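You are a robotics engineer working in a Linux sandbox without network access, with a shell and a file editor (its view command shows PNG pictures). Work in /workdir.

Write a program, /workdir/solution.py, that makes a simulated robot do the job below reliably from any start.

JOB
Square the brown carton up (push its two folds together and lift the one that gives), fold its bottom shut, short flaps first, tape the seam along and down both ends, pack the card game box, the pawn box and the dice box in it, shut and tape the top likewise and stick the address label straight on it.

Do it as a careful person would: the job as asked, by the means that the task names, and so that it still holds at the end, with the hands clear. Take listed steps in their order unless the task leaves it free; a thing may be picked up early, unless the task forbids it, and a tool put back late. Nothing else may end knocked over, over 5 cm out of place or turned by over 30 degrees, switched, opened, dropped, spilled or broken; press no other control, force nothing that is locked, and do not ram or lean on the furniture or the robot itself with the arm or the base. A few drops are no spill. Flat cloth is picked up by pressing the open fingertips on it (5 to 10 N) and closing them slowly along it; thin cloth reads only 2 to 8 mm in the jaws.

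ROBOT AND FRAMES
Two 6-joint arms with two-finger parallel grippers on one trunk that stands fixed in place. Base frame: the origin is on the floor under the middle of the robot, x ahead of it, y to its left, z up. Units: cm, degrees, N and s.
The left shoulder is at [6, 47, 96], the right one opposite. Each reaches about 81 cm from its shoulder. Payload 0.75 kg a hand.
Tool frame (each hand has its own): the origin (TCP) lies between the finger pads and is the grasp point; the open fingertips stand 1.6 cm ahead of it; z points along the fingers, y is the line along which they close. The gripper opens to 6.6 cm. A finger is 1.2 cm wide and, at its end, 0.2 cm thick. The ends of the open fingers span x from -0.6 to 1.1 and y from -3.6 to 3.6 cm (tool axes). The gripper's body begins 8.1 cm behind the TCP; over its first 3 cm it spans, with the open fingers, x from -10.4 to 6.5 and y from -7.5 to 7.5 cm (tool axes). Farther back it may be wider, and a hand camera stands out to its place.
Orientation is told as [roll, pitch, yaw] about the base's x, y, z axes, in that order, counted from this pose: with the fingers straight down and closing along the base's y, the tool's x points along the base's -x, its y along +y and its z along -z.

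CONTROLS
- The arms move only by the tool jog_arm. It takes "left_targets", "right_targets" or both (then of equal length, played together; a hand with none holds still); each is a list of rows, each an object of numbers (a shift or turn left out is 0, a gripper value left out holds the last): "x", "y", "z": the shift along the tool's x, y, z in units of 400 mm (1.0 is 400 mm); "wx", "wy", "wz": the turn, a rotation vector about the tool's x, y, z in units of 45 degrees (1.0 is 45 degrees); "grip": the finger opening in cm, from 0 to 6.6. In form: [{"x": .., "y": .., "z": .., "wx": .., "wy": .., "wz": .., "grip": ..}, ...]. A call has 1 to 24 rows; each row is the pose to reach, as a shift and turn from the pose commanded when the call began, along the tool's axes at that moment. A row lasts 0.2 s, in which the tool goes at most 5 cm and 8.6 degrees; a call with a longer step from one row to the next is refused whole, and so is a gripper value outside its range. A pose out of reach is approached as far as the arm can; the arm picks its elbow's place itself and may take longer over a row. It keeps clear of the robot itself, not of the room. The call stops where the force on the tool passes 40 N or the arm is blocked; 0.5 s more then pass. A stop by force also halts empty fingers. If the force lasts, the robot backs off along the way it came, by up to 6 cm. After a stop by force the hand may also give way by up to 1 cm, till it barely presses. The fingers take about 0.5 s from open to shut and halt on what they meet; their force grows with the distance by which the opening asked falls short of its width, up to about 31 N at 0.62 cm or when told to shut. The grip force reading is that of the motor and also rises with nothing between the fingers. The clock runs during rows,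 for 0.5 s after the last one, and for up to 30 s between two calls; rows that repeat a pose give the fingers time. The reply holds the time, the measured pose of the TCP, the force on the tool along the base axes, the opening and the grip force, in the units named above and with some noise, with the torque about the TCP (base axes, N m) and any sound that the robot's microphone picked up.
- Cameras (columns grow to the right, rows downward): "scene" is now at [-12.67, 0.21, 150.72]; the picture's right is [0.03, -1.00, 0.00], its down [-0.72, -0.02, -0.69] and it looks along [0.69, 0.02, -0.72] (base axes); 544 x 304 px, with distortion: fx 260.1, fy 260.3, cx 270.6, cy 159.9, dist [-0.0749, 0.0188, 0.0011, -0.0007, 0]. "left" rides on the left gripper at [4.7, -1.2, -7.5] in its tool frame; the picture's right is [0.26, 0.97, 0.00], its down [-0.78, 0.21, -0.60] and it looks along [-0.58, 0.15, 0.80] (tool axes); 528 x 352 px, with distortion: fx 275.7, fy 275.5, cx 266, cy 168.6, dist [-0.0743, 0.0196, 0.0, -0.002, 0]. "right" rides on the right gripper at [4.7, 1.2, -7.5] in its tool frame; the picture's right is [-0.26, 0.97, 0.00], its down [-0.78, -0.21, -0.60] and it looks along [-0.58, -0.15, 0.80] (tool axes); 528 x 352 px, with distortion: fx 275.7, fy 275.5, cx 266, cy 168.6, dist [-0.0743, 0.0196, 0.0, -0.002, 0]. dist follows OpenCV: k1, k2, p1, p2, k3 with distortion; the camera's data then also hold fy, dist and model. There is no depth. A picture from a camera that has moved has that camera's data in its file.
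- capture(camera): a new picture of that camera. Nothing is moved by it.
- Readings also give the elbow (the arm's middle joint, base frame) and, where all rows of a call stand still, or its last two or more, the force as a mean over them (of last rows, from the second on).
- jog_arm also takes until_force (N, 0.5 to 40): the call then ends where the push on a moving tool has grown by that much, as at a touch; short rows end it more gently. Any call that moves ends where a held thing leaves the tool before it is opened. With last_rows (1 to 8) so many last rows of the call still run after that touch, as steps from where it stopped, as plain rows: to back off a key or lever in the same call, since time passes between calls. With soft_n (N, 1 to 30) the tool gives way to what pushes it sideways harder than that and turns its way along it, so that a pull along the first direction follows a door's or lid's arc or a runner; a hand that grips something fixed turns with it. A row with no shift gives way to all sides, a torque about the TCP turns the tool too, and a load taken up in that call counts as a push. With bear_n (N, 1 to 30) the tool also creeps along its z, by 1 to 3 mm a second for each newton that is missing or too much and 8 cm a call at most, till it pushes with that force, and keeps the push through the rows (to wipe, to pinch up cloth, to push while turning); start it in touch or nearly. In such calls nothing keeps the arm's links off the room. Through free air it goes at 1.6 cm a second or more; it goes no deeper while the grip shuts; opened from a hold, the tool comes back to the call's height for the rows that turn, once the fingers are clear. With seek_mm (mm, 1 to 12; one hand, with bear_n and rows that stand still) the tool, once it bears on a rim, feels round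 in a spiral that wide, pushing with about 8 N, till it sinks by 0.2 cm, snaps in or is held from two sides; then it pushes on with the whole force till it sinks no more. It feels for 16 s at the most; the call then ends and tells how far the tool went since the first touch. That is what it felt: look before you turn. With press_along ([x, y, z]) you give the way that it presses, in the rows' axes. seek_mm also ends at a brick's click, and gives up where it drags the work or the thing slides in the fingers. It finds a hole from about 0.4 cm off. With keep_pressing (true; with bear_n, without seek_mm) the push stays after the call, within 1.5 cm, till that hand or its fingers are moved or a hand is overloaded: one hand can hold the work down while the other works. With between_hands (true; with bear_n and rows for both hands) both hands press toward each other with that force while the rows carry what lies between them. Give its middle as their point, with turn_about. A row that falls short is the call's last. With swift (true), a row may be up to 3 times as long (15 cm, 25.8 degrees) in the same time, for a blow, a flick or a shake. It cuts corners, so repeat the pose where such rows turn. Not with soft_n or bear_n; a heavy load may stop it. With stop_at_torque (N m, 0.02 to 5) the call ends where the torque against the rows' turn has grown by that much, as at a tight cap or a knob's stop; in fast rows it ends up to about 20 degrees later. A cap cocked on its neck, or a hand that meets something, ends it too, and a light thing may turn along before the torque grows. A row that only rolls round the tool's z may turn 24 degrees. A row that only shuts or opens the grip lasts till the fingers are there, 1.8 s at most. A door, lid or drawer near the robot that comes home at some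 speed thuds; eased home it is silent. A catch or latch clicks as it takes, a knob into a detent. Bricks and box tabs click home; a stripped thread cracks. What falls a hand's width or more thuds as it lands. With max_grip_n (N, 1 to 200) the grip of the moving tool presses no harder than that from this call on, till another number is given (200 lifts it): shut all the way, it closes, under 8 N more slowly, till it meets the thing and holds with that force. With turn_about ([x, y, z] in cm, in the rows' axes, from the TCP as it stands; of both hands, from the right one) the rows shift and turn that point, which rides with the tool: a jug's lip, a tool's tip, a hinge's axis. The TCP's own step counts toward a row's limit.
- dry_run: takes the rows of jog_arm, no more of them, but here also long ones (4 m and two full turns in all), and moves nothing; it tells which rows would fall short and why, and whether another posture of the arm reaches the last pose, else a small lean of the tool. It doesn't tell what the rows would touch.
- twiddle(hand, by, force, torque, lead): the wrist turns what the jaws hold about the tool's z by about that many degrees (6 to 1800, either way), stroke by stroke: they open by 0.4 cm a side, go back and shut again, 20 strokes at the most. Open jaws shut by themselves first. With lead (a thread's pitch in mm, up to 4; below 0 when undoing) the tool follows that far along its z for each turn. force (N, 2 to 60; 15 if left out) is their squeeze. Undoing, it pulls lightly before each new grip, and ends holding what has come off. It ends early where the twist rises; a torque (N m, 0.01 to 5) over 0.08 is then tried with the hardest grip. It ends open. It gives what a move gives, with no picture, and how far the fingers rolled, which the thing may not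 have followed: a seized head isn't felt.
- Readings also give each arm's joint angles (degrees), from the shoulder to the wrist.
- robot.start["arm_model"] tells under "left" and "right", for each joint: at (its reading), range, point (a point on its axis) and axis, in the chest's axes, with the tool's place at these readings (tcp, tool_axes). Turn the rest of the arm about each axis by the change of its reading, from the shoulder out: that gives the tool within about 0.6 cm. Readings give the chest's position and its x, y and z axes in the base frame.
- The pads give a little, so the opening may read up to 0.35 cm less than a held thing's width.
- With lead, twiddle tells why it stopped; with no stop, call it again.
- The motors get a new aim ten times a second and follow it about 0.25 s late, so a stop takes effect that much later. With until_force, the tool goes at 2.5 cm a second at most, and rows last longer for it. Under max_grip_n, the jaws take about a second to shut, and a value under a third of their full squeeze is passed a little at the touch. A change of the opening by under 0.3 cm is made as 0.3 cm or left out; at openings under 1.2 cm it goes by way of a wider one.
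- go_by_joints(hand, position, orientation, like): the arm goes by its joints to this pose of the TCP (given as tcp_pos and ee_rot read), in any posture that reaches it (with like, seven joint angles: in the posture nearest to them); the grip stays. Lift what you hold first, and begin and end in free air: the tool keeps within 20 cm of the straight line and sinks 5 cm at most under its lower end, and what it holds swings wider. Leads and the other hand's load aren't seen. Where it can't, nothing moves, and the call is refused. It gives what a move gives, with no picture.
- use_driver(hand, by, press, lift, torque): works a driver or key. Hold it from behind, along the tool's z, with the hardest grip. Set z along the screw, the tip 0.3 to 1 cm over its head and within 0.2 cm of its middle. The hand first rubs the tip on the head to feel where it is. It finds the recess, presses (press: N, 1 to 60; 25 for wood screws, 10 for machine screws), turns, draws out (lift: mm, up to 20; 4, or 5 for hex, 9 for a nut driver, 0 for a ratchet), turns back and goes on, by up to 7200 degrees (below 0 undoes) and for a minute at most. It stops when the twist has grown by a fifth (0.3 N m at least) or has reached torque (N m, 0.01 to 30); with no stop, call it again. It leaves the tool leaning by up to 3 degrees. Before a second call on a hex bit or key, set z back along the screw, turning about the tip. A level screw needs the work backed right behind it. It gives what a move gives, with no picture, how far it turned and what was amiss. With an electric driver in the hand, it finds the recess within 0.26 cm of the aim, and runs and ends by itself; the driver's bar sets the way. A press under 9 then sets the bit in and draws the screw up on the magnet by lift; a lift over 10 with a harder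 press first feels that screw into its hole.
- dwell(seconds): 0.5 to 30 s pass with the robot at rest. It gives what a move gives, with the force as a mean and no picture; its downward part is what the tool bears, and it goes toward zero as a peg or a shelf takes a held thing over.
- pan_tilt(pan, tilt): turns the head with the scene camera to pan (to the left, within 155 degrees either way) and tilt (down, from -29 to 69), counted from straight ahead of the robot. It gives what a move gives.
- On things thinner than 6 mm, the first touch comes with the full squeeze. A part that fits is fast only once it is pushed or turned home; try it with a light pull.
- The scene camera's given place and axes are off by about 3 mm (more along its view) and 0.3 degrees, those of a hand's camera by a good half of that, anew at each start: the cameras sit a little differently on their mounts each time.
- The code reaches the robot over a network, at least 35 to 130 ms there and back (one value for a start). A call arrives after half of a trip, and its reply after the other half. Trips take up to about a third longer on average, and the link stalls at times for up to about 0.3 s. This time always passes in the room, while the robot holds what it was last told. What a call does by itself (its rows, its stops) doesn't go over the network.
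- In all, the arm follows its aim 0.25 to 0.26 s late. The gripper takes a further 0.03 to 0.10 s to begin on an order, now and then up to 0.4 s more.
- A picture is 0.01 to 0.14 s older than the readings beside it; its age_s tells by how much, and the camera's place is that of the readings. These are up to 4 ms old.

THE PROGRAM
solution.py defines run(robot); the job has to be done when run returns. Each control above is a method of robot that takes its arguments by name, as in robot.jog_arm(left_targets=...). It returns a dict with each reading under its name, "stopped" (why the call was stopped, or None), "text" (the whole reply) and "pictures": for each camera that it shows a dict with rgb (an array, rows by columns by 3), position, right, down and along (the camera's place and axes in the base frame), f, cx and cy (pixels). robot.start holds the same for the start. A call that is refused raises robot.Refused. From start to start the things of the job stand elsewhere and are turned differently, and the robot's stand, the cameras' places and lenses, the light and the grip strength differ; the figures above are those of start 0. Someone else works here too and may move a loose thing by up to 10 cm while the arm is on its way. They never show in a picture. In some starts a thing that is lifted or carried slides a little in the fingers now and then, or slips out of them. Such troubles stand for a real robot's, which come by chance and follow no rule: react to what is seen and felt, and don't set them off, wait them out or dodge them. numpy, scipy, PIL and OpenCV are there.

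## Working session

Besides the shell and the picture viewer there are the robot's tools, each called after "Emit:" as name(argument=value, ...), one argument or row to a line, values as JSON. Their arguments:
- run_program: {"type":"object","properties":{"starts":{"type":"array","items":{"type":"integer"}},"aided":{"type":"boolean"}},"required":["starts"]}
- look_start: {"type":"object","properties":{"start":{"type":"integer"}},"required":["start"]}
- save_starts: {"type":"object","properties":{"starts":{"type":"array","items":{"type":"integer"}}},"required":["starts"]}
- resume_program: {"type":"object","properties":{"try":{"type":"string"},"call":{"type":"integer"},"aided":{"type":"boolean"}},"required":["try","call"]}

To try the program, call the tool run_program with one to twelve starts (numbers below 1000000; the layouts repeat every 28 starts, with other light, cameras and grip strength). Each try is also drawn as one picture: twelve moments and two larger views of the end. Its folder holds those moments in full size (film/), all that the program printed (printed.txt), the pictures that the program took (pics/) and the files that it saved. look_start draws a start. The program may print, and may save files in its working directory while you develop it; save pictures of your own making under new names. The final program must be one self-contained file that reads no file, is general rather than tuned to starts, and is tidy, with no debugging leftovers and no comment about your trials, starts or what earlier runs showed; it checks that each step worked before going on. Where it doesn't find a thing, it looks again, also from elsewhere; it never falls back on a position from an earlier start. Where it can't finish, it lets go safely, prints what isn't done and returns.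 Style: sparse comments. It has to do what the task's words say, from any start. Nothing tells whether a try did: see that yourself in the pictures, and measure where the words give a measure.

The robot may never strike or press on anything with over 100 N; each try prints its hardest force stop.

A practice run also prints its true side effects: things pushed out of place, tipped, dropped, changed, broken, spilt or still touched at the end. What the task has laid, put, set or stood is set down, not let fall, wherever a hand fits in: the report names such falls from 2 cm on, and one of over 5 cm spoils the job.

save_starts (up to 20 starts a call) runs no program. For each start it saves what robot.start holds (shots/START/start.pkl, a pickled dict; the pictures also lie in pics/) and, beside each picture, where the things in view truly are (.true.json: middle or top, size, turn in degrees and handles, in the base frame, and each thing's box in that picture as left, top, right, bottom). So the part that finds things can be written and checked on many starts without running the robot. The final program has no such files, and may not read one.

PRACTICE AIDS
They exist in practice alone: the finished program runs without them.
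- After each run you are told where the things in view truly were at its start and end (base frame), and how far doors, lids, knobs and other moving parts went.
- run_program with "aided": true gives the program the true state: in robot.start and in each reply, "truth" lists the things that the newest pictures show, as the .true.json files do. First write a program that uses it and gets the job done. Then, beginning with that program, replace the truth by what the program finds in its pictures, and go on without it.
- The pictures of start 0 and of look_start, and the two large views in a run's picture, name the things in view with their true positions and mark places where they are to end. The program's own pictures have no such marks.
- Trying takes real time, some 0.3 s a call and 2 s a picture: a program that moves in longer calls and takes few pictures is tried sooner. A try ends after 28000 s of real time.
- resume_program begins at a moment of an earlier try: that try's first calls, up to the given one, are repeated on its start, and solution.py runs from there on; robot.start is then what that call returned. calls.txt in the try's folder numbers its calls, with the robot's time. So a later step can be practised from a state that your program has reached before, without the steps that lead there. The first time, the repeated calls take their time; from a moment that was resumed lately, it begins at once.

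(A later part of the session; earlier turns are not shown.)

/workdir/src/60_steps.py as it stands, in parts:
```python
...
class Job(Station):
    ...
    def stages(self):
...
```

```bash
cd /workdir && cat > exp/topack.py <<'E'
HELP = False; PATIENCE = 6
def experiment(j):
    for name, stage in list(j.stages().items())[:7]: stage()
    P('ALL DONE')
E
./mk exp/topack.py; sed -n 470,625p src/60_steps.py
```

```text
    def box_grips(self, arm, name, pose, tilts=(15,), rolls=(0,), offsets=(0,)):
        """The ways, in the box's frame, in which this hand can take it there, with their cost; the best first."""
        width, height = BOXES[name][1:]
        grips, opening = [], arm.opening
        arm.opening = min(width + 1.8, 6.6)
        for way, tilt, roll, offset in itertools.product((0, 180), tilts, rolls, offsets):
            low = max(0.3 + 0.55 * sind(tilt) + arm.opening / 2 * abs(sind(roll)), height - 2.1)
            grip = tip((offset + (height / 2 - low) * sind(tilt), 0, low), turn(X * roll) @ pointing(0, 90 - tilt))
            grip = grip.turned(Z * way, np.zeros(3))
            track, cost = arm.best_track([(pose @ grip).shifted(8 * Z), pose @ grip])
            room = -1 if track is None else self.room(arm, track, ('table', name)).min()
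            if room > 0.1 and arm.stretch(pose @ grip) < MOST_STRETCH - 0.3:
                grips.append((cost / 10 + tilt / 20 + abs(roll) / 4 + abs(offset) + 3 / min(room, 3), arm, grip))
        arm.opening = opening
        return sorted(grips, key=lambda choice: choice[0])

    def pick(self, arm, name, grip):
        width, pose = BOXES[name][1], self.things[name].pose
        self.lookout(arm, pose.p + 2 * Z, [(pose @ grip).shifted(8 * Z), pose @ grip])
        pose = self.confirm(arm, name)
        self.reach(arm, (pose @ grip).shifted(8 * Z), [pose @ grip], speed=12)
        self.move(arm, (pose @ grip).shifted(3.5 * Z), speed=10, grip=min(width + 1.8, 6.6))
        self.settle(arm, within=0.12)
        self.confirm(arm, name, close=True)
        self.lower(arm, name, pose @ grip)
        self.seize(arm, name, width - 0.6, width + 0.6, 10)
        arm.cargo, arm.load = Block(grip.inv(), *BOUNDS[name][1:]).points(), (0.08, np.zeros(3))
        out = self.out_from_under_label(self.things.pop(name))
        self.move(arm, *(arm.goal.shifted(shift) for shift in (3.4 * Z, 3.4 * Z + out, 8 * Z + out)), speed=10)

    def out_from_under_label(self, box):
        """The shift after which this box can be lifted past the label's free end."""
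        label = self.things['label'].pose
        x, y, _ = (label.inv() @ box.points(4)).T
        return -label.R @ X * np.clip(x[np.abs(y) < 5.3] + 7.5, 0, 5).max(initial=0)

    def put(self, arm, name, pose):
        self.move(arm, pose.shifted(1.5 * Z), speed=7)
        self.move(arm, pose, speed=3)
        S(arm) #dev
        self.release(arm, min(BOXES[name][1] + 1.4, 6.6))

    def relay_place(self, name, arm, grip):
        """A free place on the board where this hand can put the box for the right one to take."""
        kept, places = self.things.pop(name), []
        for x, y, yaw in itertools.product(range(28, 50, 3), range(-9, 13, 3), (25, 55, 85, -95, -125, -155)):
            pose = flat_pose(x, y, yaw)
            outline = Block(pose, *BOUNDS[name][1:]).points(3)
            room = min(block.distance(outline).min() for key, block in self.things.items() if key != 'table')
            if room > 2 and (np.abs(self.board.inv() @ outline)[:, :2] < MAT).all() and np.hypot(x - 6, y + 47) < 65:
                places.append((np.hypot(x - 35, y - 2) - 2 * min(room, 5), pose))
        self.things[name], best = kept, (np.inf, None)
        for _, pose in sorted(places, key=lambda place: place[0]):
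            cost = self.effort(arm, [(pose @ grip).shifted(8 * Z), pose @ grip], name)
            grips = self.box_grips(self.right, name, pose) if cost < 40 else []
            if grips and cost / 10 + grips[0][0] < best[0]:
                best = (cost / 10 + grips[0][0], pose)
            if best[0] < 5:
                break
        return best[1]

    def draw_nearer(self, name):
        """Drags a box that no hand can grip toward the robot, with the fingertips pressed on its top."""
        pull = 5 * unit(vec(35, 8, TABLE) - self.things[name].pose.p)
        top = self.things[name].pose.p + Z * BOXES[name][2] - unit(pull) * 0.35 * BOXES[name][1]
        ways = [(arm, [tip(top + shift, pointing(-arm.side * azimuth, dip)) for shift in (6 * Z, 0, pull, pull + 6 * Z)])
                for arm in self.arms for azimuth in (10, 40, 70) for dip in (45, 60, 75)]
        arm, poses = min(ways, key=lambda way: self.effort(*way, name))
        P('draw', arm.name, to_rpy(poses[0].R)) #dev
        self.reach(arm, poses[0], poses[1:], grip=0)
        self.move(arm, poses[1], speed=5)
        self.move(arm, *poses[1:3], speed=4, push={arm: -4 * Z})
        self.move(arm, poses[3], speed=8)

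    def relay(self, name):
        """Brings the box to where the right hand, which alone reaches into the carton, can take it well."""
        grips = [choice for arm in self.arms for choice in self.box_grips(
            arm, name, self.things[name].pose, (0, 15, 30, 42), (0, -9, 9, -17, 17), (0, -1.8, 1.8))]
        for _, arm, grip in sorted(grips, key=lambda choice: choice[0])[:6]:
            place = self.relay_place(name, arm, grip)
            if place:
                break
        else:
            self.draw_nearer(name)
            raise Failed(f'the {name} was out of reach')
        P(name, 'relay', arm.name, place.p, place.yaw, to_rpy(grip.R), grip.p) #dev
        self.park(*(other for other in self.arms if other is not arm))
        self.pick(arm, name, grip)
        self.reach(arm, (place @ grip).shifted(8 * Z), [place @ grip])
        self.put(arm, name, place @ grip)
        self.move(arm, arm.goal.shifted(8 * Z), speed=8)
        self.note(name, place)
        self.park(self.left)

    def way_in(self, seated, roll):
        """Poses down to a rolled one in the carton. The gripper's rail barely fits, so one end goes in after the other."""
        floor, side = flat_pose(*self.carton.pose.p[:2], self.carton.pose.yaw), np.sign(roll)
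        stops = [(z, 12 * side, aside * side) for z, aside in ((23, 0), (15.5, 0.7), (12.3, 0.7), (11, -0.6), (9, -0.6))]
        return [floor @ seated.turned(X * roll, seated @ (-9 * Z)).shifted(vec(0, aside, z - seated.p[2]))
                for z, roll, aside in (*stops, (seated.p[2], roll, 0))]

    def put_in(self, name):
        arm, (level, roll) = self.right, STOWAGE[name]
        self.swivel(self.spot(-90, -26))
        camera = next(self.views(self.arms))
        for other in BOXES:
            if other in self.things:
                self.find(other, camera=camera)
        grips = self.box_grips(arm, name, self.things[name].pose)
        if not grips or grips[0][0] > 6:
            self.relay(name)
            grips = self.box_grips(arm, name, self.things[name].pose)
        if not grips:
            raise Failed(f'the right hand cannot take the {name}')
        self.pick(arm, name, grips[0][2])
        poses = arm.easiest(self.way_in(Pose(level * Z, turn(Z * yaw)) @ grips[0][2], roll) for yaw in (0, 180))
        self.enter(poses)
        DROP(self, name) #dev
        self.put(arm, name, poses[-1])
        self.move(arm, poses[-2], poses[0], speed=8)
        inside = self.shows_inside(name)
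        self.see_carton()
        if not inside and self.locate(self.picture('scene'), name):
            raise Failed(f'the {name} is not in the carton')

    def enter(self, poses, **options):
        arm = self.right
        self.reach(arm, poses[0], poses[1:], **options)
        self.watch_carton(slack=0.9)
        self.move(arm, poses[1], speed=8)
        self.settle(arm, within=0.12)
        self.move(arm, *poses[2:5], speed=4)
        S(arm) #dev

    def push_aside(self):
        """Pushes the first box against a long wall with the shut fingers."""
        def sweep(yaw):
            def down(z, roll):
                return self.way_in(tip((0, 0, z), pointing(yaw, 75)), roll)
            return [*down(3.5, -20), down(0.8, -20)[-1], down(1.4, 1)[-1], down(1.25, 10)[-1], down(3.5, -3)[-1]]

        poses = self.right.easiest(map(sweep, (0, 180)))
        self.enter(poses, grip=0)
        self.move(self.right, *poses[5:], speed=3.5)
        S(self.right) #dev
        self.move(self.right, poses[4], poses[0], speed=8)
        self.grip(self.right, 6.6)
        self.see_carton()

    def pack(self, name):
        """The boxes go side by side and the dice on the pawns, low enough for the short flaps to swing past them."""
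        if name in self.things or not self.fallen_in(name):
            self.put_in(name)
        if name == 'card game box':
            self.push_aside()
```

Emit:
run_program(
  starts=[21,23],
  aided=true,
)

```text
start 21: the program ran to its end; ended at 606 s after 356 calls; force stops 5, the hardest at 54 N; side effects: swap label is still touched; picture: runs/106_start21/film.png
truly, at the start (base frame, cm): brown carton middle [45.2, -17.6, 76.1], turned -91.0 degrees; card game box middle [33.6, -0.2, 77.0], turned -147.0 degrees; brown carton inside top [40.8, -17.5, 84.2], turned -91.0 degrees; pawn box middle [47.5, 6.5, 77.4], turned -8.0 degrees; dice box middle [31.3, 9.9, 76.9], turned -162.0 degrees; address label middle [56.7, 9.7, 83.4], turned -91.0 degrees; brown carton back bottom flap middle [35.8, -33.4, 77.0], turned to 0.0 degrees (shut 90.0, open 0.0); brown carton back wall middle [44.9, -33.6, 77.0], turned to 178.0 degrees (shut 90.0, open 0.0); packing board middle [47.1, -25.6, 75.4], turned -91.0 degrees; brown carton front bottom flap middle [36.1, -17.4, 76.1], turned to 0.0 degrees (shut 90.0, open 0.0); brown carton left bottom flap middle [36.5, -14.4, 76.7], turned to 0.0 degrees (shut 90.0, open 0.0); brown carton back top flap middle [54.0, -33.7, 77.0], turned to 0.0 degrees (shut 90.0, open 0.0); brown carton left wall middle [45.3, -14.6, 76.7], turned to 2.0 degrees (shut 90.0, open 0.0); label feeder middle [59.3, 9.7, 79.6], turned -91.0 degrees; brown carton front top flap middle [54.3, -17.7, 76.1], turned to 0.0 degrees (shut 90.0, open 0.0); brown carton left top flap middle [54.0, -14.7, 76.7], turned to 0.0 degrees (shut 90.0, open 0.0)
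truly, at the end (base frame, cm): brown carton middle [34.4, -25.4, 81.1], turned 90.0 degrees; card game box middle [47.2, -25.0, 77.7], turned -171.0 degrees; pawn box middle [47.5, 6.4, 77.4], turned -8.0 degrees; dice box middle [31.3, 9.9, 76.9], turned -162.0 degrees; address label middle [56.9, 9.5, 83.5], turned -90.0 degrees; label feeder middle [59.5, 9.5, 79.6], turned -90.0 degrees; brown carton right wall middle [42.6, -14.5, 81.1], turned to 92.1 degrees (shut 90.0, open 0.0); brown carton right top flap middle [42.6, -14.5, 89.9], turned to 0.1 degrees (shut 90.0, open 0.0); brown carton right bottom flap middle [42.5, -18.6, 76.5], turned to 90.0 degrees (shut 90.0, open 0.0); brown carton left top flap middle [42.6, -36.9, 89.9], turned to 0.0 degrees (shut 90.0, open 0.0); brown carton back wall middle [50.8, -26.0, 81.1], turned to 87.9 degrees (shut 90.0, open 0.0); brown carton back top flap middle [50.8, -26.0, 90.3], turned to -0.3 degrees (shut 90.0, open 0.0); brown carton front top flap middle [34.3, -25.4, 90.3], turned to -1.4 degrees (shut 90.0, open 0.0); packing board middle [47.1, -25.6, 75.4], turned -91.0 degrees; brown carton front bottom flap middle [38.5, -25.4, 76.1], turned to 90.3 degrees (shut 90.0, open 0.0); mug middle [82.3, 11.6, 79.8], turned 88.0 degrees
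truly, parts that move: brown carton back bottom flap turns from 90 (shut) to 0 (open) degrees: 0 at the start, -2.4 to 90.5 on the way, 90.3 at the end; brown carton back wall turns from 90 (shut) to 0 (open) degrees: 178 at the start, 45 to 178 on the way, 87.9 at the end; brown carton front bottom flap turns from 90 (shut) to 0 (open) degrees: 0 at the start, -0.4 to 90.5 on the way, 90.3 at the end; brown carton left bottom flap turns from 90 (shut) to 0 (open) degrees: 0 at the start, 0 to 159.6 on the way, 90 at the end; brown carton back top flap turns from 90 (shut) to 0 (open) degrees: 0 at the start, -1.2 to 2.6 on the way, -0.3 at the end; brown carton left wall turns from 90 (shut) to 0 (open) degrees: 2 at the start, 2 to 135 on the way, 92.1 at the end; brown carton front top flap turns from 90 (shut) to 0 (open) degrees: 0 at the start, -2.8 to 2.5 on the way, -1.4 at the end; brown carton left top flap turns from 90 (shut) to 0 (open) degrees: 0 at the start, 0 to 0 on the way, 0 at the end

start 23: the program ran to its end; ended at 157 s after 73 calls; force stops 0; side effects: none; picture: runs/106_start23/film.png
truly, at the start (base frame, cm): brown carton middle [45.1, -18.6, 76.1], turned -94.0 degrees; card game box middle [34.5, -2.3, 77.0], turned 79.0 degrees; brown carton inside top [40.7, -18.3, 84.2], turned -94.0 degrees; pawn box middle [44.4, -0.3, 77.4], turned -12.0 degrees; dice box middle [33.1, 14.9, 76.9], turned -70.0 degrees; address label middle [57.9, 8.2, 83.4], turned -94.0 degrees; brown carton left bottom flap middle [36.6, -15.0, 76.7], turned to 0.0 degrees (shut 90.0, open 0.0); brown carton left wall middle [45.3, -15.6, 76.7], turned to 2.0 degrees (shut 90.0, open 0.0); brown carton front bottom flap middle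 [36.0, -18.0, 76.1], turned to 0.0 degrees (shut 90.0, open 0.0); label feeder middle [60.5, 8.0, 79.6], turned -94.0 degrees; brown carton left top flap middle [54.1, -16.1, 76.7], turned to 0.0 degrees (shut 90.0, open 0.0); brown carton back bottom flap middle [35.0, -33.9, 77.0], turned to 0.0 degrees (shut 90.0, open 0.0); brown carton front top flap middle [54.3, -19.2, 76.1], turned to 0.0 degrees (shut 90.0, open 0.0); packing board middle [46.6, -26.7, 75.4], turned -94.0 degrees; brown carton back wall middle [44.1, -34.5, 77.0], turned to 178.0 degrees (shut 90.0, open 0.0); brown carton back top flap middle [53.2, -35.1, 77.0], turned to 0.0 degrees (shut 90.0, open 0.0)
truly, at the end (base frame, cm): brown carton middle [49.6, -17.1, 89.0], turned 119.0 degrees; card game box middle [34.5, -2.3, 77.0], turned 79.0 degrees; brown carton inside top [42.5, -21.1, 93.5], turned 119.0 degrees; pawn box middle [50.1, 5.4, 77.4], turned -10.0 degrees; dice box middle [33.1, 14.9, 76.9], turned -70.0 degrees; address label middle [57.9, 8.2, 83.4], turned -94.0 degrees; brown carton left bottom flap middle [47.3, -29.6, 97.8], turned to 1.3 degrees (shut 90.0, open 0.0); brown carton left wall middle [47.3, -29.6, 89.0], turned to 79.9 degrees (shut 90.0, open 0.0); brown carton front bottom flap middle [49.6, -17.2, 98.2], turned to 1.1 degrees (shut 90.0, open 0.0); brown carton back bottom flap middle [34.2, -22.6, 98.2], turned to 0.2 degrees (shut 90.0, open 0.0); brown carton back wall middle [34.2, -22.6, 89.0], turned to 100.1 degrees (shut 90.0, open 0.0); brown carton left top flap middle [47.3, -29.6, 80.3], turned to 0.0 degrees (shut 90.0, open 0.0); brown carton right bottom flap middle [36.5, -10.1, 97.8], turned to 0.0 degrees (shut 90.0, open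 0.0); brown carton front top flap middle [49.5, -17.2, 79.9], turned to 1.5 degrees (shut 90.0, open 0.0); brown carton right wall middle [36.5, -10.1, 89.0], turned to 79.9 degrees (shut 90.0, open 0.0); packing board middle [46.6, -26.7, 75.4], turned -94.0 degrees
truly, parts that move: brown carton left bottom flap turns from 90 (shut) to 0 (open) degrees: 0 at the start, 0 to 13.2 on the way, 1.3 at the end; brown carton left wall turns from 90 (shut) to 0 (open) degrees: 2 at the start, 2 to 135 on the way, 79.9 at the end; brown carton front bottom flap turns from 90 (shut) to 0 (open) degrees: 0 at the start, 0 to 1.2 on the way, 1.1 at the end; brown carton left top flap turns from 90 (shut) to 0 (open) degrees: 0 at the start, 0 to 0 on the way, 0 at the end; brown carton back bottom flap turns from 90 (shut) to 0 (open) degrees: 0 at the start, -2.3 to 1.8 on the way, 0.2 at the end; brown carton front top flap turns from 90 (shut) to 0 (open) degrees: 0 at the start, 0 to 1.5 on the way, 1.5 at the end; brown carton back wall turns from 90 (shut) to 0 (open) degrees: 178 at the start, 45 to 178 on the way, 100.1 at the end; brown carton back top flap turns from 90 (shut) to 0 (open) degrees: 0 at the start, -1.2 to 0 on the way, -1.2 at the end
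```

```bash
cd /workdir
./lg 106_start21 | awk -F'[][]' '$2>260' | cut -c1-170; ./lg 106_start23 | cut -c1-170 | tail -22; ./knocks 106
```

```text
[264] see [42.9 -26 81.2] yaw -90.6 th 92.4 [0 0 0 0] q0.98 err [0.2 0] -0.8 th+0 [0 -0 0 1]
[265] pawn box relay left [37 0 75.9] 25.0 [9 0 180] [0 0.25 2.48]
[267] see pawn box q0.99 err [-0 0] -1 
[272] see pawn box q0.71 err [-0 0.1] 0 
[273] STOPPED jog_arm stopped in row 3 (left hand): the force on the tool passed its limit at 53 N (the readings are from after the stop); the commanded pose is now the m
[273] PRINT stopped in row 3 (left hand): the force on the tool passed its limit at 53 N (the readings are from after the stop); the commanded pose is now the measured on
[273] at pack put_in relay pick lower move drive play
[280] see [42.8 -26 81.2] yaw -90.6 th 92.4 [0 0 0 0] q0.98 err [0.1 0] -0.7 th+0 [0 -0 0 1]
[281] pawn box relay left [37 0 75.9] 25.0 [9 0 180] [0 0.25 2.48]
[283] see pawn box q0.99 err [-0 0.1] 0 
[288] see pawn box q0.81 err [0 0.1] 0 
[289] PRINT a finger has landed on the pawn box; trying again
[289] at pack put_in relay pick lower
[294] see [42.8 -26 81.2] yaw -90.6 th 92.4 [0 0 0 0] q0.98 err [0.1 0] -0.7 th+0 [0 -0 0 1]
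[295] pawn box relay left [37 0 75.9] 25.0 [9 0 180] [0 0.25 2.48]
[297] see pawn box q0.99 err [-0 0.1] 0 
[300] STOPPED jog_arm stopped in row 1 (left hand): the force on the tool passed its limit at 45 N (the readings are from after the stop); the commanded pose is now the m
[300] PRINT stopped in row 1 (left hand): the force on the tool passed its limit at 45 N (the readings are from after the stop); the commanded pose is now the measured on
[300] at pack put_in relay pick settle drive play
[307] see [42.8 -26 81.2] yaw -90.6 th 92.4 [0 0 0 0] q0.98 err [0.1 0] -0.7 th+0 [0 -0 0 1]
[308] pawn box relay left [37 0 75.9] 25.0 [9 0 180] [0 0.25 2.48]
[310] see pawn box q0.99 err [-0 0.1] -1 
[313] STOPPED jog_arm stopped in row 1 (left hand): the force on the tool passed its limit at 54 N (the readings are from after the stop); the commanded pose is now the m
[313] PRINT stopped in row 1 (left hand): the force on the tool passed its limit at 54 N (the readings are from after the stop); the commanded pose is now the measured on
[313] at pack put_in relay pick settle drive play
[320] see [42.7 -26 81.2] yaw -90.5 th 92.4 [0 0 0 0] q0.98 err [0 0] -0.6 th+0 [0 -0 0 1]
[321] pawn box relay left [37 0 75.9] 25.0 [9 0 180] [0 0.25 2.48]
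[323] see pawn box q0.99 err [-0 0.1] -1 
[328] see pawn box q0.80 err [0 0.1] 0 
[329] STOPPED jog_arm stopped in row 4 (left hand): the force on the tool passed its limit at 54 N (the readings are from after the stop); the commanded pose is now the m
[329] PRINT stopped in row 4 (left hand): the force on the tool passed its limit at 54 N (the readings are from after the stop); the commanded pose is now the measured on
[329] at pack put_in relay pick lower move drive play
[336] see [42.7 -26 81.2] yaw -90.5 th 92.4 [0 0 0 0] q0.98 err [0 0] -0.6 th+0 [0 -0 0 1]
[337] pawn box relay left [37 0 75.9] 25.0 [9 0 180] [0 0.25 2.48]
[339] see pawn box q0.99 err [-0 0.1] -1 
[344] see pawn box q0.81 err [0 0.2] 0 
[345] PRINT a finger has landed on the pawn box; trying again
[345] at pack put_in relay pick lower
[350] see [42.7 -26 81.2] yaw -90.5 th 92.4 [0 0 0 0] q0.98 err [0 0] -0.6 th+0 [0 -0 0 1]
[351] pawn box relay left [37 0 75.9] 25.0 [9 0 180] [0 0.25 2.48]
[353] see pawn box q0.99 err [-0 0.1] -1 
[356] STOPPED jog_arm stopped in row 1 (left hand): the force on the tool passed its limit at 43 N (the readings are from after the stop); the commanded pose is now the m
[356] Traceback (most recent call last):
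[356] real time 1469.68
[28] r tip [41.4 -41.4 80.7] miss [0.9 -0.1 -1.1 0.2 0 0.1] F [-0.6 -15.2 -3.4] w 6.6
[29] C [45.2 -26 78.7] yaw 85.8 z [1 -0.07 0] th 2.4 [0 -0 0 0]
[43] see [44.5 -26.1 84.1] yaw 88.0 z [1 -0.04 0] th 78.8 [0 0 0 0] q1.00 err [0.1 0] 0.1 th+1 [0 0 0 -0]
[45] see [44.5 -26.2 84.1] yaw 87.8 z [1 -0.04 0] th 78.8 [0 0 0 0] q0.99 err [-0 -0] -0.0 th+1 [0 0 0 -0]
[47] r tip [34 -27.3 91.9] miss [-0.4 0 0.1 -0 -0.1 -0.3] F [-1.6 -2.1 2.4] w 0.26
[54] scores [np.float64(6131.0), np.float64(4766.0)]
[54] see [42 -19.7 89] yaw -58.6 th 101.5 [0 0 0 0] q0.97 err [0 -0.1] 1.5 th+1 [-1 0 -1 -0]
[55] PRINT the left arm has no posture for the work at [34 -8 105]; trying again
[55] at fold_short_flaps reach
[60] scores [np.float64(6140.0), np.float64(6140.0), np.float64(6094.0), np.float64(6092.0), np.float64(6047.0)]
[60] see [41.8 -19.5 89] yaw -59.0 th 101.8 [-3 3 0 0] q0.96 err [-0.2 0.1] 1.1 th+2 [-4 3 -1 -0]
[61] PRINT the left arm has no posture for the work at [34 -8 105]; trying again
[61] at fold_short_flaps reach
[66] scores [np.float64(6138.0), np.float64(6138.0), np.float64(6091.0), np.float64(6090.0), np.float64(6040.0)]
[66] see [41.8 -19.5 89] yaw -59.0 th 101.8 [-3 3 0 0] q0.97 err [-0.2 0.1] 1.0 th+2 [-4 3 -1 -0]
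[67] PRINT the left arm has no posture for the work at [34 -8 105]; trying again
[67] at fold_short_flaps reach
[72] scores [np.float64(6145.0), np.float64(6140.0), np.float64(6076.0), np.float64(6092.0), np.float64(6040.0)]
[72] see [41.8 -19.5 89] yaw -59.1 th 101.4 [-3 3 0 0] q0.97 err [-0.1 0.1] 1.0 th+1 [-4 3 -1 -0]
[73] Traceback (most recent call last):
@run @experiment @close_end @insist @fold_short_flaps @reach <run_path>.Failed: the left arm has no posture for the work at [34 -8 105]
[73] real time 328.4
106_start21 271 address label [0. 0. 0.4] relay pick settle | 275 address label [ 0.1 0. -0.4] experiment insist let_go | 289 address label [0. 0. 0.5] pick lower move | 291 address label [ 0. -0.1 -0.5] experiment insist let_go | 313 address label [0. 0. 0.5] relay pick settle | 315 address label [ 0. 0. -0.5] experiment insist let_go
106_start23 21 pawn box [4.1 4.1 0. ] square_up reach move | 23 pawn box [1.6 1.6 0. ] set_up insist square_up
```

```bash
cd /workdir && cat src/20_arm.py
```

```text
JOINTS = [0, 1, 3, 4, 5, 6]
MOST_STRETCH = 59.4
# Degrees by which a joint trails: by friction alone, and per kg m of load by friction and by giving way.
LAG = vec(0.17, 0.27, 0.25, 0.22, 0.18, 0.28)
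LOAD_LAG = vec(0.0, 0.8, 0.7, 2.0, 1.0, 1.0)
SAG = vec(3.0, 1.35, 1.35, 4.0, 3.0, 4.0)
STIFFNESS = vec(1.05, 4.6, 4.0, 0.6, 1.1, 0.18)  # N m per degree
MOST_STRAIN = vec(3.0, 0.0, 0.0, 2.0, 1.2, 1.0)
# Joint offsets, then the camera's turn and shift on its mount, then the shift of the arm's foot.
CALIBRATION_SPREAD = np.r_[[2.5] * 6, [0.2] * 3, [0.2] * 3, 0.7, 0.7, 0.15]
# Corners of the gripper's rail, of the housing opposite its camera, and of that camera.
HAND = np.vstack([list(itertools.product(*sides)) for sides in (
    ((-2.5, 2.5), np.linspace(-7.6, 7.6, 7), (-10.3, -7.6)),
    ((-11.5, -9, -6.5), (-3, 0, 3), (-14, -9.5)),
    ((4.5, 6.4), (-2.5, 0, 2.5), (-9.5, -7.3)))])


def finger_points(opening, side, spare=0.0):
    return np.array([(x * (0.55 + 0.34 * back + spare), side * (opening / 2 + y), 1.6 - back + spare) for x in (-1, 1)
                     for back in (0, 1.3, 2.6, 4.4, 6.6) for y in (0.07 * back - spare, 0.2 + 0.39 * back + spare)])


def hand_points(opening):
    return np.vstack([HAND, finger_points(opening, -1)[1::2], finger_points(opening, 1)[1::2]])


class Arm:
    """Kinematics of one arm, with what pictures of the board have told about its errors."""

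    def __init__(self, name, start):
        model, chest = start['arm_model'][name], np.array(start['chest position'], float)
        self.name, self.side = name, 1 if name == 'left' else -1
        self.home = np.array(model['at'])[JOINTS]
        self.limits = np.array(model['range'])[JOINTS]
        self.points = np.array(model['point'])[JOINTS] + chest
        self.axes = np.array([unit(model['axis'][j]) for j in JOINTS])
        self.tool = Pose(model['tcp'] + chest, Rotation.from_matrix(np.array(model['tool_axes']).T).as_matrix())
        self.trim = np.zeros(6)
        self.read(start)
        self.mount = self.reading.inv() @ Camera(name, start['pictures'][name]).pose
        self.empty()
        self.forget()

    def forget(self, command=None):
        self.errors, self.doubt = np.zeros(len(CALIBRATION_SPREAD)), np.diag(CALIBRATION_SPREAD ** 2)
        self.restart(command)

    def empty(self):
        """Forgets what the hand held: its name and width, mass and middle, outline, and the way it came."""
        self.held, self.load, self.cargo, self.trail = None, (0.0, np.zeros(3)), np.zeros((0, 3)), []
        self.contact = Z

    def read(self, reply):
        self.reading = Pose(reply[self.name + '_tcp_pos'], from_rpy(reply[self.name + '_ee_rot']))
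        self.joints = np.array(reply[self.name + '_joint angles'])[JOINTS]
        self.opening, self.squeeze = reply[self.name + '_gripper_width'], reply[self.name + '_gripper_force']
        self.force = np.array(reply[self.name + '_ft_force']) #dev

    def restart(self, command=None):
        self.command, self.adrift = command or self.reading, command is None
        self.goal, self.goal_joints = self.pose, self.joints + self.errors[:6]
        self.lead, self.push, self.strain = np.zeros(6), np.zeros(3), np.zeros(6)

    def chain(self, q):
        R, t, points, axes = np.eye(3), np.zeros(3), [], []
        for point, axis, angle in zip(self.points, self.axes, q - self.home):
            points.append(R @ point + t)
            axes.append(R @ axis)
            step = turn(axis * angle)
            t, R = t + R @ (point - step @ point), R @ step
        return Pose(t, R) @ self.tool, np.array(points), np.array(axes)

    @property
    def bounds(self):
        return self.limits.T + self.errors[:6] + [[2], [-2]]

    def stretch(self, pose):
        """The distance from the shoulder to the wrist."""
        return np.linalg.norm(pose @ (-20 * Z) - self.points[1] - self.errors[12:])

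    def within_reach(self, pose):
        """The pose, leaned a little toward the shoulder where the arm is too short for it."""
        stretch, point = self.stretch(pose), pose @ self.contact
        if stretch < MOST_STRETCH:
            return pose
        axis = np.cross(pose @ (-20 * Z) - point, self.points[1] - point) / stretch
        return pose.turned(unit(axis) * min(10, np.degrees((stretch - MOST_STRETCH) / np.linalg.norm(axis))), point)

    def solve(self, pose, q, rounds=30, free_wrist=False):
        """True joint angles near q for this pose, and how far they miss it."""
        pose = self.within_reach(pose).shifted(-self.errors[12:])
        low, high = self.bounds + free_wrist * np.outer([-999, 999], [0, 0, 0, 1, 1, 1])
        for _ in range(rounds):
            now, points, axes = self.chain(q)
            miss = np.r_[pose.p - now.p, 20 * cv2.Rodrigues(pose.R @ now.R.T)[0].ravel()]
            if np.linalg.norm(miss) < 0.01:
                break
            J = np.vstack([np.cross(axes, now.p - points).T, 20 * axes.T])
            step = np.degrees(J.T @ np.linalg.solve(J @ J.T + 0.3 * np.eye(6), miss))
            q = np.clip(q + step / max(1, np.abs(step).max() / 20), low, high)
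        return q, np.linalg.norm(miss)

    def postures(self, pose):
        """The joint angles for this pose with the wrist bent either way."""
        if self.stretch(pose) > MOST_STRETCH + 4:
            return []
        wrist = pose @ (-20 * Z) - self.points[1]
        seed = vec(-self.side * np.degrees(np.arctan2(wrist[1], wrist[0])), 10, 90, 0, 60, 0)
        q, miss = self.solve(pose, seed, rounds=80, free_wrist=True)
        both = [wrap(q), wrap(q * [1, 1, 1, 1, -1, 1] + [0, 0, 0, 180, 0, 180])]
        return [q for q, miss in (self.solve(pose, q) for q in both) if miss < 0.3]

    def follow(self, q, poses):
        """Joint angles along straight legs through the poses; None if out of reach or if the wrist would whirl."""
        track = [q]
        for a, b in zip(poses, poses[1:]):
            gap = b.minus(a)
            count = int(max(np.linalg.norm(gap[:3]) / 8, np.linalg.norm(gap[3:]) / 3)) + 1
            for i in range(count):
                q, miss = self.solve(a.toward(b, (i + 1) / count), q)
                if miss > 0.5 or np.abs(q - track[-1]).max() > 25:
                    return None
                track.append(q)
        return np.array(track)

    def best_track(self, poses):
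        """The easiest way through the poses from any posture, with its cost."""
        tracks = [t for t in (self.follow(q, poses) for q in self.postures(poses[0])) if t is not None]
        costs = [np.abs(np.diff(t, axis=0)).max(initial=0) + np.abs(t[0] - self.goal_joints).max() / 20
                 + np.maximum(15 - np.minimum(t - self.bounds[0], self.bounds[1] - t), 0).max() for t in tracks]
        strained = 5 * max(0, max(map(self.stretch, poses)) - 57)
        return (tracks[np.argmin(costs)], min(costs) + strained) if tracks else (None, np.inf)

    def easiest(self, ways):
        return min(ways, key=lambda poses: self.best_track(poses)[1])

    def either_way(self, poses):
        """These poses or the same with the hand rolled half round."""
        return self.easiest([poses, [pose @ Pose(R=turn(180 * Z)) for pose in poses]])

    def hull(self, q):
        """Balls that cover the arm, the hand and what it holds: middles and radii."""
        tool, points, _ = self.chain(q)
        wrist = tool @ (-20 * Z)
        links = np.vstack([np.linspace(points[1], points[2], 5), np.linspace(points[2], wrist, 9),
                           np.linspace(wrist, tool @ (-13 * Z), 3)])
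        hand = tool @ np.vstack([hand_points(self.opening), self.cargo])
        return np.vstack([links, hand]) + self.errors[12:], np.r_[[3.8] * len(links), [0] * len(hand)]

    def true_pose(self, errors):
        change = self.chain(self.joints + errors[:6])[0].minus(self.chain(self.joints)[0])
        return self.reading.nudged(change).shifted(errors[12:])

    @property
    def pose(self):
        return self.true_pose(self.errors)

    @property
    def eye(self):
        return self.mount.nudged(self.errors[6:12])

    def camera_pose(self, errors=None):
        errors = self.errors if errors is None else errors
        return self.true_pose(errors) @ self.mount.nudged(errors[6:12])

    def learn(self, seen, spread):
        """Kalman update with a camera pose measured on the board."""
        noise = spread + np.diag(np.repeat([0.15, 0.08], 3) ** 2)
        errors = self.errors.copy()
        for _ in range(2):
            guess = self.camera_pose(errors)
            H = np.array([self.camera_pose(errors + 0.1 * e).minus(guess) * 10 for e in np.eye(len(errors))]).T
            gain = self.doubt @ H.T @ np.linalg.inv(H @ self.doubt @ H.T + noise)
            errors = self.errors + gain @ (seen.minus(guess) + H @ (errors - self.errors))
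        change = errors - self.errors
        self.errors, self.doubt = errors, self.doubt - gain @ H @ self.doubt
        self.goal_joints = self.goal_joints + change[:6]
        self.goal = self.chain(self.goal_joints)[0].shifted(errors[12:])

    def levers(self, q):
        tool, points, axes = self.chain(q)
        return np.cross(axes, tool @ self.contact - points) / 100

    def torques(self, q):
        """What the weight of the arm and its load puts on each joint (kg m)."""
        tool, points, axes = self.chain(q)
        masses = ((0.8, 0.35 * points[1] + 0.65 * points[2], 2), (0.75, (points[2] + tool @ (-20 * Z)) / 2, 3),
                  (0.8, tool @ (-11 * Z), 6), (self.load[0], tool @ self.load[1], 6))
        return sum(mass * np.cross(axes, at - points)[:, 2] * (np.arange(6) < joints) for mass, at, joints in masses) / -100

    def needed_strain(self):
        """How far to lead the soft joints so that they stop giving way to the present load."""
        miss = self.goal_joints - self.joints - self.errors[:6]
        return np.clip(self.strain + 0.8 * miss, -MOST_STRAIN, MOST_STRAIN)

    def plan(self, poses, push, strain, ramp):
        """For each pose the push (N), the joint angles, the side of their friction, and the pose to command."""
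        q, lead, steps = self.goal_joints, self.lead, []
        efforts = np.linspace(np.r_[self.push, self.strain], np.r_[push, strain], ramp + 1)
        for k, pose in enumerate(poses):
            push, strain = np.split(efforts[min(k + 1, ramp)], [3])
            after, miss = self.solve(pose, q)
            if miss > 1.5:
                raise Failed(f'the {self.name} hand cannot reach {np.round(pose.p)}')
            torques = self.torques(after)
            q, lead = after, np.clip(lead + 6 * (after - q), -1, 1)
            ahead = lead * (LAG + LOAD_LAG * np.abs(torques)) - SAG * torques + self.trim
            ahead = ahead + self.levers(q) @ push / STIFFNESS + strain
            steps.append((pose, push, strain, q, lead, self.chain(q - self.errors[:6] + ahead)[0]))
        return steps

    def row(self, command, grip):
        local = self.command.inv() @ command
        values = np.r_[local.p / 40, turn_of(local.R) / 45]
        row = dict(zip(('x', 'y', 'z', 'wx', 'wy', 'wz'), map(float, values)))
        return row if grip is None else dict(row, grip=float(grip))


def short_steps(plans):
    """Splits the steps whose commands lie farther apart than a row may go."""
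    short, last = {arm: [] for arm in plans}, {arm: arm.command for arm in plans}
    for steps in zip(*plans.values()):
        gaps = [step[-1].minus(last[arm]) for arm, step in zip(plans, steps)]
        count = int(max(max(np.linalg.norm(g[:3]) / 8.4, np.linalg.norm(g[3:]) / 4.8) for g in gaps)) + 1
        for arm, step in zip(plans, steps):
            short[arm] += [(*step[:-1], last[arm].toward(step[-1], (i + 1) / count)) for i in range(count)]
            last[arm] = step[-1]
    return short


def spare_room(room, wanted):
    """How much more room than wanted there is all along a track; near a cramped end, less will do."""
    rise = 0.3 * np.arange(len(room)) - 0.5
    return (room - np.minimum(wanted, np.minimum(room[0] + rise, room[-1] + rise[::-1]))).min()


class Body:
    """Both arms and the cameras, moved along paths of true poses."""

    def __init__(self, robot):
        self.robot = robot
        self.left, self.right = Arm('left', robot.start), Arm('right', robot.start)
        self.arms, self.sounds = (self.left, self.right), ''
        self.things = {'table': Block(Pose(), (0, -99, 0), (150, 99, TABLE)),
                       'stand': Block(Pose(), (-40, -60, 0), (21, 60, 83.5))}

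    def take(self, reply):
        for arm in self.arms:
            arm.read(reply)
            if reply['stopped']:
                arm.restart()
        self.sounds += str(reply.get('heard') or '')
        return reply

    def heard(self, sound):
        """Whether this sound has come since the last time of asking."""
        found, self.sounds = sound in self.sounds, self.sounds.replace(sound, '')
        return found

    def drive(self, paths, speed=15.0, grip=None, push=None, firm=False, spin=32.0, **options):
        """Plays {arm: poses} together at this speed (cm/s), each hand pushing with the force given for it."""
        fine, ramp = {arm: [arm.goal] for arm in paths}, 0
        pushes = {arm: np.zeros(3) if push is None else push.get(arm, np.zeros(3)) for arm in paths}
        change = max(np.linalg.norm(pushes[arm] - arm.push) for arm in paths)
        for k in range(max(map(len, paths.values()))):
            legs = {arm: (fine[arm][-1], poses[min(k, len(poses) - 1)]) for arm, poses in paths.items()}
            gaps = [b.minus(a) for a, b in legs.values()]
            count = max(max(np.linalg.norm(g[3:]) / speed, np.linalg.norm(g[:3]) / spin) for g in gaps)
            count = max(1, int(np.ceil(max(count / 0.2, 0 if k else change / 2.5) - 1e-6)))
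            ramp = ramp or count
            for arm, (a, b) in legs.items():
                fine[arm] += [a.toward(b, (i + 1) / count) for i in range(count)]
        plans = {arm: arm.plan(poses[1:], pushes[arm], arm.needed_strain() * firm, ramp) for arm, poses in fine.items()}
        self.play(plans, grip if isinstance(grip, dict) else dict.fromkeys(paths, grip), options)

    def play(self, plans, grips, options):
        losses = 0
        while any(plans.values()):
            plans = short_steps(plans)
            rows = {arm.name + '_targets': [arm.row(step[-1], grips.get(arm)) for step in steps[:24]]
                    for arm, steps in plans.items()}
            stopped = self.take(self.robot.jog_arm(**rows, **options))['stopped']
            # A pad that comes off the card also counts as a thing lost, so the opening decides.
            row = stopped and re.search(r'row (\d+)', stopped)
            done = int(row[1]) - 1 if row else 0 if stopped else 24
            for arm, steps in plans.items():
                arm.trail += [step[3] for step in steps[:done:4]]
                if not stopped:
                    arm.goal, arm.push, arm.strain, arm.goal_joints, arm.lead, arm.command = steps[:24][-1]
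            self.check_holds()
            losses += bool(stopped)
            if stopped and ('left the tool' not in stopped or losses > 5):
                raise Failed(stopped)
            plans = {arm: steps[done:] for arm, steps in plans.items()}

    def move(self, arm, *poses, **options):
        self.drive({arm: poses}, **options)

    def glide(self, arm, *stops):
        """Moves gently through these joint angles."""
        stops = [arm.goal_joints, *stops]
        track = np.vstack([np.linspace(a, b, int(np.abs(b - a).max() / 24) + 2)[1:] for a, b in zip(stops, stops[1:])])
        self.move(arm, *(arm.chain(q)[0].shifted(arm.errors[12:]) for q in track), spin=41)

    def settle(self, *arms, within=0.2, tries=2):
        """Trims the command until the readings are at the goal; for free air only."""
        for _ in range(tries):
            misses = {arm: arm.goal.minus(arm.pose) for arm in arms}
            off = [arm for arm, m in misses.items() if np.linalg.norm(m * np.repeat([0.2, 1], 3)) > within]
            if not off:
                return
            for arm in off:
                miss = arm.goal_joints - arm.joints - arm.errors[:6]
                miss[np.abs(miss) < 0.12] = 0
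                arm.trim = np.clip(arm.trim + 0.7 * miss * (np.abs(arm.lead) == 1), -1.5, 1.5)
                arm.lead = np.where(miss == 0, arm.lead, np.sign(miss))
            self.drive({arm: [arm.goal] for arm in off})

    def grip(self, arm, opening, force=200):
        rows = {arm.name + '_targets': [arm.row(arm.command, opening)] * 2}
        self.take(self.robot.jog_arm(**rows, max_grip_n=force))

    def lower(self, arm, name, pose):
        """Lowers the open fingers around a thing."""
        self.move(arm, pose, speed=5)
        if arm.pose.p[2] > pose.p[2] + 0.9:
            raise Failed(f'a finger has landed on the {name}')

    def seize(self, arm, name, least, most, force=200):
        """Shuts the fingers on a thing, which has to keep them so far apart."""
        self.grip(arm, 0, force)
        S(arm) #dev
        if not least <= arm.opening <= most:
            raise Failed(f'the fingers missed the {name}')
        arm.held, arm.trail = (name, least), [arm.goal_joints]

    def release(self, arm, opening):
        arm.empty()
        self.grip(arm, opening)

    def check_holds(self):
        for arm in self.arms:
            if arm.held and arm.opening < 0.8 * arm.held[1]:
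                name = arm.held[0]
                arm.empty()
                raise Failed(f'the {name} slipped out of the fingers')

    def let_go(self):
        """Takes back what the hands carry, opens them and draws them clear."""
        paths = {}
        for arm in self.arms:
            with contextlib.suppress(Failed):
                for q in arm.trail[::-1] if arm.held else ():
                    self.jump(arm, q)
            arm.empty()
            back = Z if arm.goal.R[2, 2] < -0.85 else unit(0.3 * Z - arm.goal.R[:, 2])
            paths[arm], q = [arm.goal] * 3, arm.goal_joints
            for distance in range(2, 25, 2):
                if self.room(arm, [q])[0] > (3 if distance > 10 else 9):
                    break
                q, miss = arm.solve(arm.goal.shifted(distance * back), q)
                paths[arm] += [arm.goal.shifted(distance * back)] * int(miss < 1)
        with contextlib.suppress(Failed):
            self.drive(paths, speed=8, grip=6.6, max_grip_n=200)

    def room(self, arm, track, ignore=()):
        """For each set of joint angles, the least distance between this arm and anything else."""
        other = self.left if arm is self.right else self.right
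        others, reach = other.hull(other.goal_joints)
        blocks = [block for name, block in self.things.items() if name not in ignore]
        return np.array([min((cdist(points, others) - reach - radii[:, None]).min() - 1,
                             *((block.distance(points) - radii).min() for block in blocks))
                         for points, radii in map(arm.hull, track)])

    def effort(self, arm, poses, *touched):
        """How awkward and how cramped it is for this arm to follow the poses."""
        track, cost = arm.best_track(poses)
        if track is None:
            return cost
        room = self.room(arm, track, ('table', *touched))
        return cost + 8 * max(0, 2.5 - room.min()) + 6 * np.mean(np.maximum(0, 3.5 - room) ** 2)

    def jump(self, arm, q, splits=3):
        """Goes by the joints, which also makes the commanded pose known."""
        aimed = np.clip(q - arm.errors[:6] - SAG * arm.torques(q), *(arm.limits + [0.5, -0.5]).T)
        command = arm.chain(aimed)[0]
        try:
            reply = self.robot.go_by_joints(hand=arm.name, position=command.p.tolist(),
                                            orientation=to_rpy(command.R).tolist(), like=np.insert(aimed, 2, 0).tolist())
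        except self.robot.Refused as refusal:
            if not splits:
                raise Failed(f'the {arm.name} arm would not move: {refusal}')
            self.jump(arm, (arm.goal_joints + q) / 2, splits - 1)
            return self.jump(arm, q, splits - 1)
        stopped = self.take(reply)['stopped']
        arm.restart(None if stopped else command)
        arm.trim, arm.trail = np.zeros(6), arm.trail + [arm.goal_joints]
        self.check_holds()
        if stopped:
            raise Failed(f'the {arm.name} arm was stopped: {stopped}')

    def travel(self, arm, goal):
        """Goes to these joint angles, over and around what is in the way."""
        start, chance = arm.goal_joints, np.random.default_rng(0)
        up, out = vec(0, -12, 0, 0, 0, 0), vec(-15, 0, 0, 0, 0, 0)
        routes = [[]] + [[start + a * up + c * out, goal + b * up + c * out]
                         for c in (0, 1, 3) for a, b in ((1, 1), (2, 2), (3, 3), (1, 3), (3, 1))]
        routes += [[start + up, (start + goal) / 2 + 2 * up + chance.normal(0, 30, 6), goal + up] for _ in range(30)]
        best = (-np.inf, None, None)
        for route in routes:
            stops = [start, *np.clip(np.reshape(route, (-1, 6)), *arm.bounds), goal]
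            legs = [np.linspace(a, b, int(np.abs(b - a) @ (1, 1, 0.8, 0.4, 0.4, 0.2) / 4) + 2)
                    for a, b in zip(stops, stops[1:])]
            room = self.room(arm, np.vstack(legs))
            best = max(best, (spare_room(room, 3.5), room, stops), key=lambda choice: choice[0])
            if best[0] > 0:
                break
        _, room, stops = best
        if spare_room(room, 1.3) < -0.3:
            raise Failed(f'the {arm.name} arm found no free way')
        for q in stops[1:]:
            self.jump(arm, q)

    def reach(self, arm, pose, then=(), **options):
        """Goes through free air to the pose, in a posture from which the further poses can be followed."""
        track, _ = arm.best_track([pose, *then])
        if track is None:
            raise Failed(f'the {arm.name} arm has no posture for the work at {np.round(pose.p)}')
        arm.opening = max(arm.opening, options.get('grip', 0))
        straight = arm.follow(arm.goal_joints, [arm.goal, pose])
        direct = straight is not None and np.abs(straight[-1] - track[0]).max() < 20 and not arm.adrift
        if direct:
            direct = spare_room(self.room(arm, straight), 2.5) > 0 and np.abs(np.diff(straight, axis=0)).max() < 16
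        if not direct:
            self.travel(arm, track[0])
        self.move(arm, pose, **{'speed': 20, 'spin': 40, **options})

    def picture(self, name):
        return Camera(name, self.robot.capture(camera=name)['pictures'][name])
```

```bash
cd /workdir && sed -n 209,282p src/60_steps.py; sed -n 362,469p src/60_steps.py
```

```text
    def crease(self, side):
        """Squeezes a short flap against its wall until it stays below the rim."""
        self.swivel(self.spot(-60), 2.2)
        arm, carton = self.right, self.carton
        middle, _, slant, normal = carton.wall(side)

        def hand(up):
            return carton.rim @ tip(middle - 1.7 * normal + 2 * slant + up * Z, pointing(180 - carton.angle, 76))

        self.reach(arm, hand(9.5), [hand(-4.1)], grip=6.6)
        self.watch_carton()
        self.move(arm, hand(-4.1), speed=7)
        self.grip(arm, 2.0)
        self.take(self.robot.dwell(seconds=10))
        P('crease', arm.opening, arm.squeeze) #dev
        if arm.squeeze < 0.8:
            raise Failed('the fingers missed a short flap')
        self.grip(arm, 6.6)
        self.move(arm, hand(9.5), speed=10)
        carton.flaps[side] = 94
        self.see_carton()

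    def fold_long_flaps(self):
        """Folds both at once with the shut fingers; the left hand then holds them down."""
        self.swivel(self.spot(-32), 1 if max(self.carton.flaps[2:]) < 20 else 3.5)
        sides, rest = dict(zip(self.arms, LONG_SIDES)), dict(zip(self.arms, self.carton.flaps[2:]))
        first = min(0, *rest.values())

        def folded(arm, angle):
            """A flap that starts farther down keeps its lead, so that both push back alike."""
            return np.clip(angle + rest[arm] - min(rest.values()), rest[arm] - 15, 90)

        def hand(arm, angle, off=0.0, up=0.0):
            hinge, along, normal = self.carton.flap(sides[arm], folded(arm, angle))
            hinge[0] = -1.5 - arm.side * np.interp(angle, (50, 90), (0, 2))
            touch = hinge + along * lever(angle) + normal * (CARD + off) + up * Z
            return self.carton.pose @ tip(touch, aim(heading(-50, 45) if arm is self.left else heading(90, 48), Y))

        def push(arm, angle):
            forces = (0, 2.4, 5.7, 7.2, 7.2) if arm is self.left else (0, 2.2, 4.5, 5.6, 6.5)
            force = np.interp(angle - min(rest.values()), (0, 8, 20, 35, 90), forces)
            return -force * self.carton.pose.R @ self.carton.flap(sides[arm], folded(arm, angle))[2]

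        for arm in (self.right, self.left):
            self.reach(arm, hand(arm, first, 3, 4), [hand(arm, angle) for angle in (0, 35, 70, 90)], grip=0)
        self.watch_carton()
        self.drive({arm: [hand(arm, first, 2.5, 1), hand(arm, first, 1)] for arm in self.arms}, speed=8)
        for angle in (8, 20, 35, 50, 70, 90):
            # A hand that falls behind has to catch up, or it would push the carton away.
            for _ in range(3):
                self.drive({arm: [hand(arm, angle)] for arm in self.arms}, speed=4, firm=True,
                           push={arm: push(arm, angle) for arm in self.arms})
                ROLL.append(f'{angle}:{self.closed_in(-self.carton.pose.R @ Y):.1f}') #dev
                if angle > 50 or self.closed_in(-self.carton.pose.R @ Y) > -0.8:
                    break
            if angle == 90: P('  lag', *ROLL); ROLL.clear() #dev
            self.carton.flaps[2:] = [max(rest[arm], folded(arm, angle)) for arm in self.arms]
            if angle == 35 and max(rest.values()) < 35:
                self.carton = self.watch_carton(LONG_SIDES, slack=4)
                if min(self.carton.flaps[2:]) < 15:
                    raise Jammed('a long flap is stuck against a short one')
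        self.carton = self.watch_carton(slack=3)
        # One finger stays on the left flap while the other comes down on the right one.
        for axes, force in ((aim(heading(-50, 45), Y), 6.5), (pointing(-45, 45), 12)):
            self.hold(self.carton.rim @ tip((-3, 2.6, 0.2), axes, (0.55, 3.3, 1.6)), force, grip=6.6)
        self.move(self.right, self.right.goal.shifted(self.carton.pose.R @ vec(0, -4, 5)), speed=8)
        S(self.left) #dev
        if (self.see_carton(LONG_SIDES, [self.right]).flaps[2:] < (40, 64)).any():
            raise Failed('a long flap has sprung up')
        self.carton.flaps[2:] = 90

    def hold(self, pose, force=12, **options):
        self.move(self.left, pose, speed=5, push={self.left: -force * Z}, **options)

    def lay_tape(self, strip):
        def make_way():
            beside = strip.top @ tip((0, 6.4, 0.2), pointing(-60, 38), (0.55, 0, 1.6))
            self.move(self.left, self.left.goal.shifted(2 * Z), beside.shifted(2 * Z), grip=4, speed=10)
            self.hold(beside)

        self.move(self.right, strip.top @ gun_at(16, -3, 90, -14) @ GUN_GRIP, speed=12)
        strip.aside -= 0.3
        strip.hover('far', -4.1, 2.4, speed=10)
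        strip.run('far', (-4.1, -1.2))
        strip.aside += 0.3
        strip.go(13.8, 2.8, 88)
        strip.hover('top', 8.8, 1.3)
        strip.run('top', (8.8, 6.0, 3.2, 0.6, -2.0, -4.5, -7.0, -9.6), make_way)
        strip.go(-13.8, 3.2, 26, speed=8)
        strip.aside += 0.4
        strip.hover('near', -0.9, 1.0)
        strip.run('near', (-0.9, -3.3))
        self.heard('snap')
        strip.go(-16.5, -2, 26, speed=8)
        for z in (4, 8, 12):
            strip.go(-18, z, 45, speed=8)
            if self.heard('snap'):
                break

    def tape(self):
        strip, trail = Strip(self, self.carton.rim), self.right.trail.copy()
        try:
            self.lay_tape(strip)
        finally:
            strip.leave()
            self.right.trail = trail
            self.move(self.left, self.left.goal.shifted(4 * Z), speed=8)
            GT(self) #dev
            try:
                if self.right.held:
                    self.return_gun()
            except Failed as trouble:
                print(trouble)
                self.let_go()

    def seal(self):
        try:
            self.fold_long_flaps()
        except Jammed:
            self.let_go()
            if max(self.see_carton(LONG_SIDES).flaps[2:]) < 20:
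                for side in ENDS:
                    self.crease(side)
            self.fold_long_flaps()
        try:
            self.take_gun()
            if not self.gun_seated():
                self.return_gun()
                self.take_gun()
        except Failed:
            self.move(self.left, self.left.goal.shifted(5 * Z), speed=8)
            raise
        GT(self) #dev
        self.tape()
        if self.see_carton([list(LONG_SIDES)]).flaps[RIGHT_SIDE] < 67:
            raise Failed('the tape does not hold the flaps')
        self.carton.flaps[2:] = 90

    def flip(self):
        """Turns the carton over between both hands, whose open fingers straddle two opposite edges."""
        was, depth = self.carton, 2.3
        if was.sealed:
            return
        corner = was.wall(NEAR_END)[0] + was.wall(LEFT_SIDE)[0] + heading(-45) * (3.3 - CARD * 2 ** 0.5)
        axis, (x, y), low = unit(-corner), self.spot(30, -16).p[:2], TABLE + HIGH / 2 + CARD + depth
        start = was.pose.shifted(-depth * Z)
        stages = [(0, start), (0, start.shifted(3 * Z))]
        stages += [(t, flat_pose(x, y, -40 - 8 * t, TABLE + 21 - 3 * t)) for t in np.linspace(0, 1, 13)]
        stages += [(1, flat_pose(x, y, -48, low + up)) for up in (2, 0)]

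        def hand(arm, stage, off=0.0, up=0.0):
            t, frame = stage
            dip = 20 * cosd(180 * t) - 17 if arm is self.left else 33 * cosd(180 * t) + 3
            inward = heading(-45) * arm.side
            touch = arm.side * corner - inward * (off + 0.55 * abs(sind(dip)))
            frame = frame.turned(frame.R @ axis * 180 * t).shifted(up * Z)
            return frame @ tip(touch, aim(inward * cosd(dip) - Z * sind(dip), heading(45)))

        def carry(stages, force=7.0, off=0.0, up=0.0, speed=8):
            self.drive({arm: [hand(arm, stage, off, up) for stage in stages] for arm in self.arms}, speed, spin=25,
                       push={arm: stages[-1][1].R @ axis * force * arm.side for arm in self.arms})

        for arm in (self.right, self.left):
            self.reach(arm, hand(arm, stages[0], 5, 5), [hand(arm, stage) for stage in stages], grip=6.6)
        self.watch_carton()
        carry(stages[:1], 0, off=3.5)
        carry(stages[:1], 0, off=0.5, speed=5)
        carry(stages[:1], speed=3)
        yaw = -48 + 2 * np.degrees(np.arctan2(axis[1], axis[0]))
        self.expect(Carton.standing(x, y, yaw, 180 - was.angle, sealed=True), was)
        for part in (stages[1:2], stages[2:6], stages[6:11], stages[11:-1]):
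            carry(part)
            TC(self); P('closed in', self.closed_in(part[-1][1].R @ axis)) #dev
            if self.closed_in(part[-1][1].R @ axis) > 2.5:
                raise Failed('the carton slipped from between the hands')
        carry(stages[-1:], speed=4)
        carry(stages[-1:], 0)
        carry(stages[-1:], 0, off=4, speed=6)
        carry(stages[-1:], 0, off=6, up=5)
        if not self.see_carton().sealed:
            raise Failed('the carton has not been turned over')
```

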